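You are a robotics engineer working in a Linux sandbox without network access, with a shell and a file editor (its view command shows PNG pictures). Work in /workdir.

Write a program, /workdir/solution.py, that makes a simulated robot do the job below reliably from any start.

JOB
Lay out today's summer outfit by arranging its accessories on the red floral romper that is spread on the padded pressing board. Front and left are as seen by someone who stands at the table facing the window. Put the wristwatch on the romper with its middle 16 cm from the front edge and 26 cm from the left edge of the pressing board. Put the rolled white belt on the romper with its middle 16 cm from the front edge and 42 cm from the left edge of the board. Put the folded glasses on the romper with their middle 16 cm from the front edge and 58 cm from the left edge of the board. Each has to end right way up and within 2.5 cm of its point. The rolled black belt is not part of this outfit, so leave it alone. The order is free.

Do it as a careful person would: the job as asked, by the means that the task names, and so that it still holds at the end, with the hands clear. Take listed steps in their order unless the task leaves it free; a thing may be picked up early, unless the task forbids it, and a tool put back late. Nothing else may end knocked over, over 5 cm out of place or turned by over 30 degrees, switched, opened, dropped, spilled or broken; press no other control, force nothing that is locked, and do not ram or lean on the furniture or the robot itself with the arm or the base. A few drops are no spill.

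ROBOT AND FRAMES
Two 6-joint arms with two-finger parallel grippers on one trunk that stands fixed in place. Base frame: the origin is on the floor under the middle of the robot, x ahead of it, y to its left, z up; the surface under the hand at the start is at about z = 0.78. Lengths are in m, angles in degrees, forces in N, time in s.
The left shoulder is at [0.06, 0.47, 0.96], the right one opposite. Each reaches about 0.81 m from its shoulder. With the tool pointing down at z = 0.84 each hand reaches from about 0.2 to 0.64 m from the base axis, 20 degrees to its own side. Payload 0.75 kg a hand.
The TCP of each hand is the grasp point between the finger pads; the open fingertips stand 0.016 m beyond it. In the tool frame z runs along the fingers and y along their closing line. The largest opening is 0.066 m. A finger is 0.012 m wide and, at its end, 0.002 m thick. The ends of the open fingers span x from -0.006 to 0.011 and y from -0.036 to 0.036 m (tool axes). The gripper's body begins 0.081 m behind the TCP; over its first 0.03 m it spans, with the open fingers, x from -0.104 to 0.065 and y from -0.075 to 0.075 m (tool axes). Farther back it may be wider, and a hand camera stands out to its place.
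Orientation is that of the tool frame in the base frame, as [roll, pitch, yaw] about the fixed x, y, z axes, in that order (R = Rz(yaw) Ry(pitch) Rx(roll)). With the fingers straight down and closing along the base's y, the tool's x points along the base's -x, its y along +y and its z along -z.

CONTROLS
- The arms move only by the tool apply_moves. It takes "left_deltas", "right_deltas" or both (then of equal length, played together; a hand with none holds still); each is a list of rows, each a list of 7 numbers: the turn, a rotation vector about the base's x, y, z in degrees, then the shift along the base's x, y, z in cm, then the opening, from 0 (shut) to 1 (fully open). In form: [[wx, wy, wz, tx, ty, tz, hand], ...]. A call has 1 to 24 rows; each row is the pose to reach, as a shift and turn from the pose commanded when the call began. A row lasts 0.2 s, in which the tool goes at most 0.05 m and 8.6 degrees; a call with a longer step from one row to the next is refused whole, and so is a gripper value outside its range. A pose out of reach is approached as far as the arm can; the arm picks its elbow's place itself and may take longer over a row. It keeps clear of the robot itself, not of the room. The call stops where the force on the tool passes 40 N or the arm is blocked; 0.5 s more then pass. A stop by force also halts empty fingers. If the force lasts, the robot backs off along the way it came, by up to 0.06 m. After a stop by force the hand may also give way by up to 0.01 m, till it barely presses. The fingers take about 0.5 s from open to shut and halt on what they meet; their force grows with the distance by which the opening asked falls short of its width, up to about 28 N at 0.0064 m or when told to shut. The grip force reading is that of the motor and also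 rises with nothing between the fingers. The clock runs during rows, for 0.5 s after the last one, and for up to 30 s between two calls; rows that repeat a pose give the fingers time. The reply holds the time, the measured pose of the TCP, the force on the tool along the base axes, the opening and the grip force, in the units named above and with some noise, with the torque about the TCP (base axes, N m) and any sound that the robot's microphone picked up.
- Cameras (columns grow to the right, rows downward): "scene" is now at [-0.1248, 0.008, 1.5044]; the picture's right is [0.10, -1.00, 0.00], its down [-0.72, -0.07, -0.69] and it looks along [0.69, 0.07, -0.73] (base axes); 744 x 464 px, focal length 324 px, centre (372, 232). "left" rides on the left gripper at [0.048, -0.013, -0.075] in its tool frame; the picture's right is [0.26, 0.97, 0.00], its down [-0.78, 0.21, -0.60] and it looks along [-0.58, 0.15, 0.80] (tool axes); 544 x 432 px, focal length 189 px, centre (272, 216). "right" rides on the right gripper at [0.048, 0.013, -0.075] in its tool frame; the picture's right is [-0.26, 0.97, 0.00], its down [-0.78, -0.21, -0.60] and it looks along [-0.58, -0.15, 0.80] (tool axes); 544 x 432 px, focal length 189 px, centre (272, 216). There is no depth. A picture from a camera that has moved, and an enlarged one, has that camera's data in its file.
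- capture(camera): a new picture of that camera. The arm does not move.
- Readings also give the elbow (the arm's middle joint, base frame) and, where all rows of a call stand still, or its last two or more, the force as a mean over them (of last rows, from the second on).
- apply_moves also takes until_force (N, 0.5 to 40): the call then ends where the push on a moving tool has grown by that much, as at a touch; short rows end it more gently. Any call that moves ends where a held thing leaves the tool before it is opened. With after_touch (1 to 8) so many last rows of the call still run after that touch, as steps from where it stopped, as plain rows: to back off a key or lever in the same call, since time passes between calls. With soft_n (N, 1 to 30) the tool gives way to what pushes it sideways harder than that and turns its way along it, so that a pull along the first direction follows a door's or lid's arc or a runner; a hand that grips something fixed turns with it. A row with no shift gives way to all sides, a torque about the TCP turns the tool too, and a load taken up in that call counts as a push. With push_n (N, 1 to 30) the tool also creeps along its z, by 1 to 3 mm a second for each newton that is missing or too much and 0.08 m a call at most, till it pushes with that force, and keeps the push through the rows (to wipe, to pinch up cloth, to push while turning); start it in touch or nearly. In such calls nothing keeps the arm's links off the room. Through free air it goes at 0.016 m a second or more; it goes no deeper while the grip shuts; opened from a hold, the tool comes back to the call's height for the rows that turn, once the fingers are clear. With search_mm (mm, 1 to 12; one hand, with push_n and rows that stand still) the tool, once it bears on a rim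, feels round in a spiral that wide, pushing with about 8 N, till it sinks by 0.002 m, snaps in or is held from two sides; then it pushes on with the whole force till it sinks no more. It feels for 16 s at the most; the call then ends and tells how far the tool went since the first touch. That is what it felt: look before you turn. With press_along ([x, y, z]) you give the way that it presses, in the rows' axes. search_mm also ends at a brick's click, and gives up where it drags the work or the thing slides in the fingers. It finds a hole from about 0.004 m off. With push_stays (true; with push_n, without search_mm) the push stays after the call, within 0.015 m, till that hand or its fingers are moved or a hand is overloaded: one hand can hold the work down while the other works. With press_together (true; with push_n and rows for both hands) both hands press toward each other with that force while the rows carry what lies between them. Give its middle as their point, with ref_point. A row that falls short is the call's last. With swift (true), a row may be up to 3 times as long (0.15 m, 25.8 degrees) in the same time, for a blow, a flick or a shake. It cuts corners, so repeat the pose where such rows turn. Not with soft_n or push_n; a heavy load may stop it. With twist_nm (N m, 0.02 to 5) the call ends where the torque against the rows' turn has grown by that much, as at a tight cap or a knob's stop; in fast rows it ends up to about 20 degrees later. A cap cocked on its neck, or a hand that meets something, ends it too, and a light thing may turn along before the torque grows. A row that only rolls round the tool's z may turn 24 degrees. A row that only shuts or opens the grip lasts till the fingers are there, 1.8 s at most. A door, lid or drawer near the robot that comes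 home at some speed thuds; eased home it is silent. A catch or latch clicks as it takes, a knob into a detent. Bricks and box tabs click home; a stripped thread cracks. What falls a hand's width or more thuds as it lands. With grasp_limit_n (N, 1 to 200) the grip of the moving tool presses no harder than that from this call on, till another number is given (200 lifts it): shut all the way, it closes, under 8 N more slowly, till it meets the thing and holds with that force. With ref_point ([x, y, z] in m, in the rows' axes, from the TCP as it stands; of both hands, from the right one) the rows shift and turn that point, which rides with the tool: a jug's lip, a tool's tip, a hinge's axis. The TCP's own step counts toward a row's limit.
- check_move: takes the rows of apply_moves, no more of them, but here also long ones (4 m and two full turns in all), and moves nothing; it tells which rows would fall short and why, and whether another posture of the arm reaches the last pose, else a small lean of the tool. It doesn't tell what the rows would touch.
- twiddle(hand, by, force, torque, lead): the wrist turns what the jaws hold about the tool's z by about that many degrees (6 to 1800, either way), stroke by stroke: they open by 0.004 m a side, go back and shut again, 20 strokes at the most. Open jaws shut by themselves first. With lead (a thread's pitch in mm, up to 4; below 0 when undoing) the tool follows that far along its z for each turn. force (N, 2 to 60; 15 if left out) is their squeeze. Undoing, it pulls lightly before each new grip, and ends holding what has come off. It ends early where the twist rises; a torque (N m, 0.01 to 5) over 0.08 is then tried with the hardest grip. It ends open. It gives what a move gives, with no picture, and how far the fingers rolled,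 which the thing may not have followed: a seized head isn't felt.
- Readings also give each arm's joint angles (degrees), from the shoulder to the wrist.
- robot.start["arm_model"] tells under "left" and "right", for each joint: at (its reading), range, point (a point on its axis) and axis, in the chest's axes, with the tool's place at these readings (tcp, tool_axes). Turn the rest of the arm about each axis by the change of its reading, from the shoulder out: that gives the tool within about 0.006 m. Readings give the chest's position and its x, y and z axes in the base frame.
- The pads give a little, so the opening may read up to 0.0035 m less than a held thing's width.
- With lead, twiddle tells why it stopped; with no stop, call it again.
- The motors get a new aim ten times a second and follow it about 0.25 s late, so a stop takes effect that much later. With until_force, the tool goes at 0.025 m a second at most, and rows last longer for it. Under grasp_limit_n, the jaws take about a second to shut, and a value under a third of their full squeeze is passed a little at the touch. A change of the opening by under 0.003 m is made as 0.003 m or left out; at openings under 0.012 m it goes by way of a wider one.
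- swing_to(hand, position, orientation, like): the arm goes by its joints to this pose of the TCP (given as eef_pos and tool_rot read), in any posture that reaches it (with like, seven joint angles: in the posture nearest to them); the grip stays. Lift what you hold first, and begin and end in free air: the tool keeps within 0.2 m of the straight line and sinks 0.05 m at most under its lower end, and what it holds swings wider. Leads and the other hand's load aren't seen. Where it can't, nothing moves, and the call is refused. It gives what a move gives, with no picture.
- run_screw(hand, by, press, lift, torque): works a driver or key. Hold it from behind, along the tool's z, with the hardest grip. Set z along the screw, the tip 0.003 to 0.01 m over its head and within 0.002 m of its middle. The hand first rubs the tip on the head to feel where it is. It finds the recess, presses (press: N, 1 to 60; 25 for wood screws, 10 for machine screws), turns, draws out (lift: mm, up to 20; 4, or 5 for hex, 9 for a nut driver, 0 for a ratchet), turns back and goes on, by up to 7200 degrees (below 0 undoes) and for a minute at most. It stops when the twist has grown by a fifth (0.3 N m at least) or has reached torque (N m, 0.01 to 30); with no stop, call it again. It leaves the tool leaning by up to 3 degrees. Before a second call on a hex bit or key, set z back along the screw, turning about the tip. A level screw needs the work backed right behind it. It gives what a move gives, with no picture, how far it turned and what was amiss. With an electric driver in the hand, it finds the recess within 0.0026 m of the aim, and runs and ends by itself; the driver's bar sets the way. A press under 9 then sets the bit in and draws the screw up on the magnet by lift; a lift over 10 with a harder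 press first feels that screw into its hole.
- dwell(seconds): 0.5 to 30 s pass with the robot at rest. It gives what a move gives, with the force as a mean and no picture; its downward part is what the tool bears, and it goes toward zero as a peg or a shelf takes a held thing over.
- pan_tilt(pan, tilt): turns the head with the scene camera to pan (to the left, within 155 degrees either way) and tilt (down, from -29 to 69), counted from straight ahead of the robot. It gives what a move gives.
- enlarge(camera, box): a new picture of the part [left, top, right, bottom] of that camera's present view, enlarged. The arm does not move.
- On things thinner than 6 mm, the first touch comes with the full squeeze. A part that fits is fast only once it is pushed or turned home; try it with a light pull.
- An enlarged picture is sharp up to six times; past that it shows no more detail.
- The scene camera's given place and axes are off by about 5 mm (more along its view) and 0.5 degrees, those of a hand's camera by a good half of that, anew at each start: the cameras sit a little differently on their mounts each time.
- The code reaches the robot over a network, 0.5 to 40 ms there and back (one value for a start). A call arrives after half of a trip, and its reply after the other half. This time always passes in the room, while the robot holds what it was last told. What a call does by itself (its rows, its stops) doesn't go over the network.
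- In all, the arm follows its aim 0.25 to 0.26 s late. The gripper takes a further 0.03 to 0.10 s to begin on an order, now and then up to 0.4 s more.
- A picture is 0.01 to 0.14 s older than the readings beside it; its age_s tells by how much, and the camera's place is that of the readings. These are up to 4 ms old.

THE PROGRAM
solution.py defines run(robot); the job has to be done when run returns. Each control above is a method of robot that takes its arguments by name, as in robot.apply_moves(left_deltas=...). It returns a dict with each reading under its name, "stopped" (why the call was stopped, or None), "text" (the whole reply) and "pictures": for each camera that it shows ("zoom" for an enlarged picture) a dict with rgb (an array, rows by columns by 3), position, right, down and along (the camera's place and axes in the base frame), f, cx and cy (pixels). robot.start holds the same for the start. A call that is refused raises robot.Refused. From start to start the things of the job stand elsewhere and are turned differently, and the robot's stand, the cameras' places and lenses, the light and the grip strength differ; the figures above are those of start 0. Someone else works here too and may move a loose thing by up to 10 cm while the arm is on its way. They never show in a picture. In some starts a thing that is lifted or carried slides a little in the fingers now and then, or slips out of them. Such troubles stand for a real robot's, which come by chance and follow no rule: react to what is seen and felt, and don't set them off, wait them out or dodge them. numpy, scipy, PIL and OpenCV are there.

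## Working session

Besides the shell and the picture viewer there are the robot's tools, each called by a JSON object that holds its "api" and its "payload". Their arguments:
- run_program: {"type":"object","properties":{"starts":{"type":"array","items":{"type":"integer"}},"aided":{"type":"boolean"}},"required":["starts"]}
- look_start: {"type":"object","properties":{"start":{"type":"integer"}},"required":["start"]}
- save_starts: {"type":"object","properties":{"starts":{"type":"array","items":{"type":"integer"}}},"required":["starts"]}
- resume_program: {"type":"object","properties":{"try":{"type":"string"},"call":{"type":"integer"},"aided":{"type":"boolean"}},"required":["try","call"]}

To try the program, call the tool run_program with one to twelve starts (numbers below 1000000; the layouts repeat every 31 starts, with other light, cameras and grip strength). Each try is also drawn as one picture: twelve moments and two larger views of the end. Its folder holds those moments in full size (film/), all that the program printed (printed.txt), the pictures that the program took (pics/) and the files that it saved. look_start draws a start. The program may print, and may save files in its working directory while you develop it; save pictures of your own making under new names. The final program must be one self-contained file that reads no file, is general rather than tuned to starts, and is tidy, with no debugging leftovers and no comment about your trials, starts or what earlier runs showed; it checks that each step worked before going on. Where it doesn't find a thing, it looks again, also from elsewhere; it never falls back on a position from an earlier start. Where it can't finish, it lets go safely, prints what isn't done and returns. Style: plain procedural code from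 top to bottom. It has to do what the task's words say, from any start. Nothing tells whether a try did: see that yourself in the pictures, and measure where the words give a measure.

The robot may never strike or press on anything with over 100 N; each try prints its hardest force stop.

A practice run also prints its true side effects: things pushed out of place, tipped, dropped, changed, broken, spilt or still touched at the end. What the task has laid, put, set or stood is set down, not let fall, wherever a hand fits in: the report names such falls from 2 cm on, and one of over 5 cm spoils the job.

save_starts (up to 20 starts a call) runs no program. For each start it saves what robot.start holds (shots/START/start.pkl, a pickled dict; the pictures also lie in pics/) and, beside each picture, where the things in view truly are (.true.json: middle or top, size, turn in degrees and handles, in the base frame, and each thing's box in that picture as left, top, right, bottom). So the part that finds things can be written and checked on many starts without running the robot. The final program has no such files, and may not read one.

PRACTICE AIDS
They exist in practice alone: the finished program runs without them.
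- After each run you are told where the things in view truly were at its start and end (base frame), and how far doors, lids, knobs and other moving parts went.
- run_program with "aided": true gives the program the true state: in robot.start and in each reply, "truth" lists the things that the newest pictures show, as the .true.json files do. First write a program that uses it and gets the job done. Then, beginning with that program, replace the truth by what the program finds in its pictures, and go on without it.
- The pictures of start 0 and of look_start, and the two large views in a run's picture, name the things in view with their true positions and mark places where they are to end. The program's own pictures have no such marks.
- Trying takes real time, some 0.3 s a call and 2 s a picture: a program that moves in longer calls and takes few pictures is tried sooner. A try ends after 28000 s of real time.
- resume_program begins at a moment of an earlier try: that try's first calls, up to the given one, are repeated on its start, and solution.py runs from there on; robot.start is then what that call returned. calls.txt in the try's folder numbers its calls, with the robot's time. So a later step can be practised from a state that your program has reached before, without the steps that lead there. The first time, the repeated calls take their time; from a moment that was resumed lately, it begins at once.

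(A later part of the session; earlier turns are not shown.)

```bash
cd /workdir && sed -n 420,1000p main.py
```

```text
    stages = [(outline_terms('warm', board_edges, grow), sigma, 8) for grow, sigma in ((8, 4), (3, 1))]
    match, pose = fit(view, maps, stages, pose, (0, 0, 0), (0.005, 0.01, 0, 1))
    if match < 0.15:
        return None
    MOUNT_ERROR['scene'] = view['along'] * (TABLE - pose[2]) / view['along'][2]
    return pose + np.r_[MOUNT_ERROR['scene'], 0]


def belt_is_white(view, maps, pose):
    toward = view['position'] - pose[:3]
    angles = np.degrees(np.arctan2(toward[1], toward[0])) + np.arange(-50, 51, 5)
    wall = np.stack([arc(height, 0.041, angles) for height in (0.01, 0.018, 0.026)]) + pose[:3]
    ground = rings(0, (0.08, 0.1), 24)[None] + pose[:3]
    return np.median(sample(maps['white'], view, wall)) > np.median(sample(maps['bright'], view, ground)) - 1.1


def examine(robot, board, name, spot):
    """Look closely for a kind of thing near a spot; gives (match, pose, name of what is there)."""
    kind = KINDS[name]
    spot = np.r_[spot[:2], surface_at(board, spot)]
    view = picture(robot, 'scene', around(spot + [(0, 0, 0), (0, 0, 0.04)], 0.04 + np.abs(kind['body']).max()))
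    maps = features(view, spot)
    _, pose = scan(view, maps, kind['rough'], spot - 0.03, spot + 0.03, spot[2], kind['yaws'])[0]
    spread = (0.003, 0, 0, 15 if kind is KINDS['belt'] else 4)
    match, pose = best_of(fit_thing(view, maps, kind, pose + (0, 0, 0, flip), spread) for flip in kind['flips'])
    if kind is KINDS['belt']:
        name = 'belt' if belt_is_white(view, maps, pose) else 'black belt'
    return match, pose, name


def likely_spots(robot, board, name, expected, tiles):
    """Where to look for a thing: first where it should be, then where the whole work area hints at it."""
    if name in expected:
        yield expected[name]
    if not tiles:
        for y in (0.22, -0.3):
            middle = np.array([0.48, y, (TABLE + CLOTH) / 2])
            view = picture(robot, 'scene', around(middle[None], 0.31))
            tiles.append((middle, view, features(view, middle)))
    kind = KINDS[name]
    hints = [hint for middle, view, maps in tiles
             for hint in scan(view, maps, kind['rough'], middle - 0.28, middle + 0.28, middle[2], kind['yaws'], 4)]
    for _, spot in sorted(hints, key=lambda hint: -hint[0])[:5]:
        yield spot


def survey(robot, board, expected):
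    """The poses of the things that the scene camera finds, by name."""
    things, tiles = {}, []
    for name, kind in KINDS.items():
        best = kind['least']
        for spot in likely_spots(robot, board, name, expected, tiles):
            if any(other != name and np.linalg.norm((pose - spot)[:2]) < 0.025 for other, pose in things.items()):
                continue
            match, pose, found = examine(robot, board, name, spot)
            if found == name and match > best:
                best, things[name] = match, pose
            if best > kind['sure']:
                break
    return things


def hand_look(robot, hand, name, pose, search=0.0):
    """The pose of a thing near the given one, as the hand has to go by it, or None."""
    kind = KINDS[name]
    core = kind['body'][np.abs(kind['body'][:, 0]) < 0.07]
    view = picture(robot, hand, around(placed(core, pose), 0.015 + search))
    maps = features(view, placed(kind['heart'], pose))
    if search:
        _, pose = scan(view, maps, kind['rough'], pose[:2] - search, pose[:2] + search, pose[2], [pose[3]])[0]
    match, seen = fit_thing(view, maps, kind, pose, (0.004, 0.008 if search else 0.004, 3, 3))
    if name == 'belt' or not search:
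        seen[3] = pose[3]
    return seen if match > 0.8 * kind['least'] else None


# ---------------------------------------------------------------- choosing a grasp

def grasps(name):
    """Ways to take a thing, in its own frame: (dislike, TCP, tool rotation, way in, opening)."""
    def grasp(dislike, spot, tip_height, rotation, opening, way=None):
        tips = rotation.apply([(x, y * opening, 0.015) for x in (-0.001, 0.01) for y in (-0.5, 0.5)])
        way = rotation.apply(UP) if way is None else way
        return dislike, np.r_[spot[:2], tip_height - tips[:, 2].min()], rotation, way, opening

    if name == 'watch':
        return [grasp(lean / 60, np.zeros(2), 0.0025, attitude(heading, lean), 0.054, -UP)
                for heading in (0, 180) for lean in (20, 30, 35, 40, 45)]
    if name == 'belt':
        return [grasp(lean / 60, turn('z', heading).apply((0.003, side * 0.029, 0)), 0.021, attitude(heading, lean), 0.048)
                for heading in range(0, 360, 15) for side in (-1, 1) for lean in (20, 30, 35)
                if abs((heading + 90 * side + 180) % 360 - 180) > 55]
    return [grasp(lean / 60 + (20 - tip) / 30 + abs(along) * 20, np.array([along, 0.001 + 0.00035 * tip]), 0.008,
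                  attitude(heading, lean, tip if heading else -tip), 0.058)
            for heading in (0, 180) for lean in (10, 18, 25) for tip in (20, 10, 0) for along in (-0.015, 0, 0.015)]


def tool_at(grasp, pose):
    """The tool's position and rotation, and its way in, for a thing at the given pose."""
    _, point, rotation, way, _ = grasp
    return placed(point, pose), turn('z', pose[3]) * rotation, turn('z', pose[3]).apply(way)


def strain(hand, grasp, pose):
    """How awkward it is for an arm to hold a thing there: stretched, cramped, twisted or with a straight wrist."""
    position, rotation, _ = tool_at(grasp, pose)
    wrist = position - rotation.apply(0.2 * UP) - SHOULDER[hand]
    reach = np.linalg.norm(wrist)
    outward = np.r_[wrist[:2], 0] / np.linalg.norm(wrist[:2])
    if not 0.17 < reach < 0.592 or rotation.apply((-1, 0, 0)) @ outward < -0.45:
        return np.inf
    slope = np.arcsin(wrist[2] / reach) - np.arccos(reach / 0.606)
    bend = np.degrees(np.arccos(rotation.apply(UP) @ (np.cos(slope) * outward + np.sin(slope) * UP)))
    return max(reach - 0.555, 0) * 30 + max(28 - bend, 0) / 8


def crowding(obstacles, points, room):
    return max(room - obstacles.query(points, distance_upper_bound=room)[0].min(), 0) / room


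def obstacles_for(board, things, name):
    """The board's front edge, the other things and the places that are kept for them."""
    edge = path([(0, -500 * BOARD_SIZE[1], 12), (0, 500 * BOARD_SIZE[1], 12)], 0.004)
    others = [placed(KINDS[other]['body'], pose) for other, pose in things.items() if other != name]
    return cKDTree(np.vstack([placed(edge, board)] + others))


def make_plan(robot, board, things, name):
    """The best (hand, grasp, end pose) that is in reach and clear of the other things, or None."""
    pose = things[name]
    obstacles = obstacles_for(board, things, name)
    kept = [rings(0.005, (0.055,), 40) + goal_point(board, other) for other in FROM_LEFT
            if other != name and (other not in things or miss(board, other, things[other]) > NEAR_ENOUGH)]
    neighbours = cKDTree(np.vstack([obstacles.data] + kept))
    ends = [goal_pose(board, name, pose[3] + change) for change in range(-175, 180, 5)]
    ends = [(abs(end[3] - pose[3]) / 90 + 3 * crowding(neighbours, placed(KINDS[name]['body'], end), 0.035), end) for end in ends]
    plans = []
    for grasp in grasps(name):
        body = grasp[2].apply(hand_body(grasp[4])) + grasp[1]
        for hand in SHOULDER:
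            taking = grasp[0] + strain(hand, grasp, pose) + 5 * crowding(obstacles, placed(body, pose), 0.012)
            if np.isfinite(taking):
                costs = [(taking + cost + strain(hand, grasp, end), end) for cost, end in ends]
                plans += [(cost + 5 * crowding(obstacles, placed(body, end), 0.015), hand, grasp, end)
                          for cost, end in costs if np.isfinite(cost)]
    for _, hand, grasp, end in sorted(plans, key=lambda plan: plan[0])[:30]:
        stops = [tool_at(grasp, pose + (end - pose) * share) for share in (0, 0.5, 1)]
        rows = [rows_to(hand, position, rotation, [1])[0] for position, rotation, _ in stops]
        if 'every row is in reach' in robot.check_move(**{hand + '_deltas': rows})['text']:
            return hand, grasp, end
    return None


def carrying_height(board, things, name, grasp, end):
    """How high the underside of a thing travels: just over the romper, unless something is in its way."""
    obstacles = obstacles_for(board, things, name)
    load = np.vstack([KINDS[name]['body'], grasp[2].apply(hand_body(grasp[4])) + grasp[1]])
    poses = [things[name] + (end - things[name]) * share for share in np.linspace(0.15, 0.9, 12)]
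    for height in CLOTH + np.array([0.022, 0.034, 0.046]):
        if not any(crowding(obstacles, placed(load, np.r_[pose[:2], height, pose[3]]), 0.012) for pose in poses):
            return height
    return CLOTH + 0.058


# ---------------------------------------------------------------- taking and laying down

def off_line(hand, grasp, pose):
    """How far the hand is from the line along which it has to go in."""
    position, _, way = tool_at(grasp, pose)
    return np.linalg.norm(np.cross(position - tool_pose(hand)[0], way))


def withdraw(robot, hand, name, way):
    """Take the open fingers out from around a thing, the way they came."""
    here, facing = tool_pose(hand)
    creep(robot, hand, here - way * KINDS[name]['straddle'], facing, -way, step=0.01)


def take(robot, hand, name, grasp, pose, slack):
    """Grip a thing; gives its pose as the hand found it, or None if the hand is still empty."""
    kind = KINDS[name]
    position, rotation, way = tool_at(grasp, pose)
    JAWS[hand] = grasp[4]
    over = position - rotation.apply(UP) * (kind['straddle'] + 0.035)
    if not (move(robot, hand, over + 0.05 * UP, rotation, pace=0.04) and move(robot, hand, over, rotation)):
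        return None
    seen = hand_look(robot, hand, name, pose, search=0.035)
    if seen is None or np.linalg.norm((seen - pose)[:2]) > slack:
        return None

    for _ in range(6):
        position, rotation, way = tool_at(grasp, seen)
        move(robot, hand, position - way * kind['straddle'], rotation, tries=3)
        before, seen = seen, hand_look(robot, hand, name, seen)
        if seen is None or np.linalg.norm((seen - before)[:2]) > 0.012:
            return None
        if off_line(hand, grasp, seen) < 0.003:
            break
    else:
        return None

    position, rotation, way = tool_at(grasp, seen)
    if not creep(robot, hand, position, rotation, way, firm=0.006):
        ease_off(robot, hand)
    seen = hand_look(robot, hand, name, seen)
    if seen is not None and np.linalg.norm(tool_at(grasp, seen)[0] - tool_pose(hand)[0]) < 0.009:
        set_jaws(robot, hand, 0.0, kind['force'])
        if holds(hand, name):
            return seen
        set_jaws(robot, hand, grasp[4])
    withdraw(robot, hand, name, way)
    return None


def set_down(robot, hand, name, grasp, pose):
    """Lower the held thing onto the surface at the given pose till it rests there, and let go."""
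    position, rotation, way = tool_at(grasp, pose)
    if READINGS[hand + '_opening'] > 0.003:
        if not creep(robot, hand, position - 0.02 * UP, rotation, -UP, firm=0.032):
            ease_off(robot, hand)
        set_jaws(robot, hand, grasp[4])
        withdraw(robot, hand, name, way)


def lay_out(robot, board, things, name, slack):
    """One try at bringing a thing to its place; gives the pose where it should be now."""
    plan = make_plan(robot, board, things, name)
    if plan is None:
        return things[name]
    hand, grasp, end = plan
    start = take(robot, hand, name, grasp, things[name], slack)
    if start is None:
        park(robot, hand)
        return things[name]

    hand_offset = start - things[name]
    height = carrying_height(board, things, name, grasp, end)
    for pose, within in ((things[name], 0.005), (end, 0.003)):
        position, rotation, _ = tool_at(grasp, np.r_[pose[:2], height, pose[3]] + hand_offset)
        arrived = move(robot, hand, position, rotation, pace=0.02, tries=4, within=within)
        if not arrived:
            break
    if not arrived:
        here = tool_pose(hand)[0]
        end = pose + np.r_[(here - position)[:2], 0, 0]
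        end[2] = surface_at(board, end)
    set_down(robot, hand, name, grasp, end + hand_offset)
    park(robot, hand)
    return end


def run(robot):
    READINGS.update(robot.start)
    for hand in SHOULDER:
        calibrate_hand(robot, hand)
    board = find_board(robot, -4, 52)
    if board is None:
        print('Not done: the pressing board was not found.')
        return

    tries = dict.fromkeys(FROM_LEFT, 0)
    things = survey(robot, board, {})
    while True:
        waiting = [name for name in FROM_LEFT if name in things and tries[name] < MOST_TRIES
                   and miss(board, name, things[name]) > NEAR_ENOUGH]
        if not waiting:
            break
        name = waiting[0]
        tries[name] += 1
        expected = dict(things, **{name: lay_out(robot, board, things, name, 0.022 if tries[name] == 1 else 0.035)})
        things = survey(robot, board, expected)

    for name in FROM_LEFT:
        if name not in things:
            print(f'Not done: the {name} was not found lying right way up.')
        elif miss(board, name, things[name]) > 0.025:
            print(f'Not done: the {name} lies {100 * miss(board, name, things[name]):.1f} cm from its point.')
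```

```bash
cd /workdir && cat devtail.py ed.py sh2.py sh3.py t_rect.py build.sh; ls; ls runs
```

```text
# ======== development logging ========
import pickle as _pk, traceback as _tb, time as _time
_LOG = []
_TRUTH = {}
np.set_printoptions(precision=4, suppress=True, linewidth=200)
def _say(s): _LOG.append(dict(kind='txt', s=s))
class _Proxy:
    def __init__(s, r): s.r = r; s.start = r.start; s.Refused = r.Refused; s.n = 0
    def __getattr__(s, k):
        def f(**kw):
            r = getattr(s.r, k)(**kw); s.n += 1
            for t in r.get('truth') or []: _TRUTH[t['name']] = t
            if k in ('enlarge', 'capture'):
                p = list(r['pictures'].values())[0]; i = sum(e['kind'] == 'pic' for e in _LOG)
                p = dict(p); p['rgb'] = cv2.imencode('.png', p['rgb'])[1]
                _LOG.append(dict(kind='pic', c=kw['camera'], tag=_STACK[-1] if _STACK else '', pic=p, truth=r.get('truth'), alltruth=dict(_TRUTH), mount=dict(MOUNT_ERROR), r={a: b for a, b in READINGS.items() if a not in ('pictures', 'truth')}))
                _say(f'    #{s.n} pic {i} {kw}')
            elif k == 'apply_moves':
                h = 'left' if 'left_deltas' in kw else 'right'; row = np.array(kw[h + '_deltas'][-1])
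                d = (np.array(r[h + '_eef_pos']) - READINGS[h + '_eef_pos']) * 1000
                snd = [l for l in r['text'].split('\n') if 'sound' in l or 'short' in l or 'heard' in l]
                _say(f"    #{s.n} t{r['time']:.0f} {h[0]} cmd {np.round(row[3:6]*10,1)} got {np.round(d,1)} at {r[h+'_eef_pos']} F{r[h+'_ft_force']} o {r[h+'_opening']} j6 {r[h+'_joint angles'][5]} {r['stopped'] or ''} {snd or ''}")
            elif k == 'check_move': _say(f"    #{s.n} check {r['text'][:150]!r}")
            return r
        return f
_STACK = []
_NM = {'watch': 'wristwatch', 'belt': 'white belt', 'glasses': 'folded glasses', 'black belt': 'rolled belt'}
def _true(name):
    t = _TRUTH.get(_NM[name])
    return None if t is None else np.r_[t['centre'][:2], t['foot_top_z'][0], t['yaw'], t['tilt']]
def _vs(name, pose):
    t = _true(name)
    if t is None or pose is None: return ''
    return f"vs true {np.round((placed(KINDS[name]['middle'], pose) - t[:3]) * 1000, 1)} yaw {(pose[3]-t[3]+180)%360-180:.0f} tilt {t[4]}"
def _wrap(name, show):
    g = globals(); f = g[name]
    def w(*a, **k):
        _STACK.append(name + ' ' + ' '.join(x for x in a if isinstance(x, str)))
        if name in ('take', 'set_down', 'lay_out', 'survey', 'withdraw', 'ease_off', 'park'): _say('> ' + _STACK[-1])
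        try: r = f(*a, **k)
        finally: _STACK.pop()
        s = show(r, *a, **k)
        if s: _say(f'{name}: {s}')
        return r
    g[name] = w
_M = [0]
def _keep(r, *a): _M[0] = r[0]
def _pose(r, *a, **k): _LOG.append(dict(kind='pose', pose=r, match=_M[0]))
_wrap('fit_thing', _keep)
_wrap('examine', lambda r, rb, b, n, s: _pose(r[1]) or f'{n} at {s[:2]} -> {r[2]} m {r[0]:.2f} {r[1]} {_vs(r[2], r[1])}')
_wrap('hand_look', lambda r, rb, h, n, p, **k: _pose(r) or f'{n} m {_M[0]:.2f} {r} change {None if r is None else np.round((r-p)*[1000,1000,1000,1],1)} {_vs(n, r)}')
_wrap('find_board', lambda r, *a: f'{r} {MOUNT_ERROR}')
_wrap('survey', lambda r, rb, b, e: ' '.join(f'{n} miss {miss(b,n,p)*1000:.0f}' for n, p in r.items() if n in FROM_LEFT) + f' missing {[n for n in KINDS if n not in r]}')
def _plan(r, rb, b, th, n):
    if r is None: return 'NONE'
    h, g, e = r; z = g[2].apply(UP); R = tool_at(g, th[n])[1]; x = R.apply((-1, 0, 0))
    body = g[2].apply(hand_body(g[4])) + g[1]; ob = obstacles_for(b, th, n)
    return f'{n} {h} point {g[1]} z {z} az {np.degrees(np.arctan2(x[1],x[0])):.0f} turn {e[3]-th[n][3]:.0f} strain {strain(h,g,th[n]):.2f} {strain(h,g,e):.2f} clear {ob.query(placed(body,th[n]))[0].min()*1000:.0f} {ob.query(placed(body,e))[0].min()*1000:.0f}'
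_wrap('make_plan', _plan)
_wrap('carrying_height', lambda r, *a: f'{r:.3f}')
_wrap('creep', lambda r, rb, h, p, *a, **k: f'{r} left {np.round((p - tool_pose(h)[0])*1000,1)}')
_wrap('take', lambda r, rb, h, n, g, *a: 'FAILED' if r is None else f'ok width {READINGS[h+"_opening"]} off {np.round((tool_at(g,r)[0]-tool_pose(h)[0])*1000,1)}')
for _n in ('set_down', 'lay_out', 'withdraw', 'ease_off', 'park'): _wrap(_n, lambda *a, **k: '')
_sd = set_down
def set_down(robot, hand, name, grasp, pose):
    _STACK.append('held ' + name); robot.capture(camera=hand); _LOG.append(dict(kind='pose', pose=pose, grasp=(grasp[1], grasp[2].as_matrix())))
    picture(robot, 'scene', around(pose[None, :3], 0.2)); _STACK.pop()
    _sd(robot, hand, name, grasp, pose)
    _STACK.append('after ' + name); core = KINDS[name]['body'][np.abs(KINDS[name]['body'][:, 0]) < 0.07]
    picture(robot, hand, around(placed(core, pose), 0.025)); _LOG.append(dict(kind='pose', pose=pose))
    p, R, _ = tool_at(grasp, pose); move(robot, hand, p - R.apply(UP) * (KINDS[name]['straddle'] + .035), R, tries=2)
    picture(robot, hand, around(placed(core, pose), 0.05)); _LOG.append(dict(kind='pose', pose=pose)); _STACK.pop()
_run = run
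def run(robot):
    p = _Proxy(robot)
    try: _run(p)
    except Exception: _say(_tb.format_exc()); print(_tb.format_exc()[-600:])
    finally:
        _pk.dump(_LOG, open('log.pkl', 'wb'))
        open('log.txt', 'w').write('\n'.join(e['s'] for e in _LOG if e['kind'] == 'txt') + '\n')
        S = [e['s'] for e in _LOG if e['kind'] == 'txt']
        print('takes', sum(s.startswith('take:') for s in S), 'failed', sum(s == 'take: FAILED' for s in S), [s for s in S if s.startswith('survey:')][-1:])
def rep(a,b,f='main.py'):
    s=open(f).read(); assert s.count(a)==1,(s.count(a),a); open(f,'w').write(s.replace(a,b))
def func(name,new,f='main.py'):
    import re
    s=open(f).read(); m=re.search(r'^def '+name+r'\(.*?(?=^\S|\Z)',s[s.index('def '+name+'('):].replace('\n','\n',1),re.S|re.M)
    i=s.index('\ndef '+name+'(')+1; j=s.index('\n',i)
    m=re.search(r'\n\n\n(?=\S)',s[j:]); k=j+m.start()+1 if m else len(s)
    open(f,'w').write(s[:i]+new.strip('\n')+'\n'+s[k:])
import sys,pickle,cv2,numpy as np
from PIL import Image,ImageDraw
def load(d):
    L=[];
    for e in pickle.load(open(d+'/log.pkl','rb')):
        if e['kind']=='pic':
            e['pic']=dict(e['pic'],rgb=cv2.imdecode(e['pic']['rgb'],1)); L.append(e)
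        elif e['kind']=='pose' and L: L[-1]['pose']=e['pose']
    return L
def sheet(ims,labels,W=400,out='pics/a.png',nc=None):
    H=int(W*.72); nc=nc or max(1,1600//W)
    m=Image.new('RGB',(W*min(nc,len(ims)),H*((len(ims)+nc-1)//nc)))
    for j,(a,l) in enumerate(zip(ims,labels)):
        im=Image.fromarray(a); s=min(W/im.width,H/im.height); im=im.resize((int(im.width*s),int(im.height*s)),Image.LANCZOS); ImageDraw.Draw(im).text((3,3),l,fill=(0,255,0))
        m.paste(im,((j%nc)*W,(j//nc)*H))
    m.save(out)
if __name__=='__main__':
    L=load(sys.argv[1])
    if len(sys.argv)==2: print([(i,e['c'],e['tag']) for i,e in enumerate(L)]); sys.exit()
    idx=[i for i,e in enumerate(L) if e['c']!='scene'][4:] if sys.argv[2]=='hand' else [int(a) for a in sys.argv[2].split(',')]
    sheet([L[i]['pic']['rgb'] for i in idx],[f"{i} {L[i]['tag']}" for i in idx],int(sys.argv[3]) if len(sys.argv)>3 else 400)
from sh2 import *
import main as P
def fitview(e,mount=True):
    v=dict(e['pic']); c=e['c']; v['hidden']=np.zeros(v['rgb'].shape[:2],bool)
    P.READINGS.update(e['r'])
    o,R=(np.zeros(3),P.Rotation.identity()) if c=='scene' else P.tool_pose(c)
    v['position']=v['position']+R.apply(e['mount'].get(c,np.zeros(3)))
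    if c!='scene':
        for s in(-1,1): v['hidden']|=P.outline_mask(v,R.apply(P.around(P.finger(e['r'][c+'_opening'],s,.07),.001))+o)
    return v
if __name__=='__main__':
    ims=[];lab=[]
    for spec in sys.argv[2:]:
        d,pat=spec.split(':'); L=load('runs/'+d)
        idx=[int(a) for a in pat.split(',')] if pat[0].isdigit() else [i for i,e in enumerate(L) if all(w in e['tag']+' '+e['c'] for w in pat.split('+'))]
        for i in idx: ims.append(L[i]['pic']['rgb']); lab.append(f"{d} {i} {L[i]['tag']}")
    sheet(ims[:30],lab[:30],int(sys.argv[1]))
from sh3 import *
from main import *
NM={'watch':'wristwatch','belt':'white belt','glasses':'folded glasses','black belt':'rolled belt'}
def from_above(view, points, scale):
    low, high = points.min(0), points.max(0); level=points[:,2].mean()
    step = 0.001 / scale
    xs, ys = [np.arange(high[k], low[k], -step) - step / 2 for k in (0, 1)]
    grid = np.stack(np.meshgrid(xs, ys, [level], indexing='ij'), -1)[:, :, 0]
    hidden = np.float32(view['hidden']); hidden[[0, -1]] = hidden[:, [0, -1]] = 1
    x, y, z = view['position']
    rgb=blur(view['rgb'],0.5*pixels_per_mm(view,grid.mean((0,1)))/scale)
    return dict(rgb=sample(rgb, view, grid), hidden=sample(hidden, view, grid) > 0, position=view['position'],
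                right=np.array([0, -1., 0]), down=np.array([-1., 0, 0]), along=-UP, f=(z - level) / step, cx=(high[1] - y) / step, cy=(high[0] - x) / step)
def tpose(e,n):
    t=e['alltruth'][NM[n]]; z=CLOTH if t['foot_top_z'][0]>.787 else TABLE
    return np.r_[np.r_[t['centre'][:2],z]-turn('z',t['yaw']).apply(KINDS[n]['middle']),t['yaw']]
if __name__=='__main__':
  ims=[];lab=[]
  for d,tag,n,k in(('008_start8','hand_look right glasses','glasses',1),('008_start8','examine glasses','glasses',0),('008_start8','after glasses','glasses',0),('008_start8','examine glasses','glasses',-1),('008_start7','after glasses','glasses',0),('008_start1','examine glasses','glasses',-1),('008_start7','hand_look right glasses','glasses',1),('008_start8','hand_look left watch','watch',2),('008_start1','after watch','watch',0)):
    e=[e for e in load('runs/'+d) if e['tag']==tag][k]; p=tpose(e,n)
    v=from_above(fitview(e),around(placed(KINDS[n]['heart'],p)[None],.09),2)
    c=log_colour(v['rgb']); M=features(v,p[:3])
    g=lambda a,lo,hi:np.dstack([np.uint8(np.clip((a-lo)/(hi-lo),0,1)*255)]*3)
    ims.append(np.hstack([v['rgb'],g(M['odd'],0,1),g(c[...,0]-c[...,1],0,.8),g(c[...,1]-c[...,2],-.3,.9)]))
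  ims=[cv2.resize(a,(800,200),interpolation=cv2.INTER_AREA) for a in ims]+[np.zeros((200,800,3),np.uint8)]
  Image.fromarray(np.hstack([np.vstack(ims[:5]),np.vstack(ims[5:10])])).save('pics/a.png')
#!/bin/bash
cd /workdir; if [ "$1" = final ]; then cp main.py solution.py; else cat main.py devtail.py > solution.py; fi; python -c "import solution"
build.sh
devtail.py
dump.py
ed.py
geo.py
gfit.py
gfit2.py
kin.py
lib_aided.py
main.py
old_collect.py
old_vision.py
p_vision.py
pics
runs
sh2.py
sh3.py
sheet.py
shots
solution.py
start0
t_board.py
t_fing.py
t_fing2.py
t_fing3.py
t_fing4.py
t_fit.py
t_ortho.py
t_rect.py
t_scan.py
t_white.py
tri.py
views.pkl
003_start0
004_start9
005_start9
006_start0
006_start1
006_start10
006_start11
006_start14
006_start18
006_start3
006_start4
006_start7
006_start8
007_start9
008_start1
008_start7
008_start8
008_start9
```

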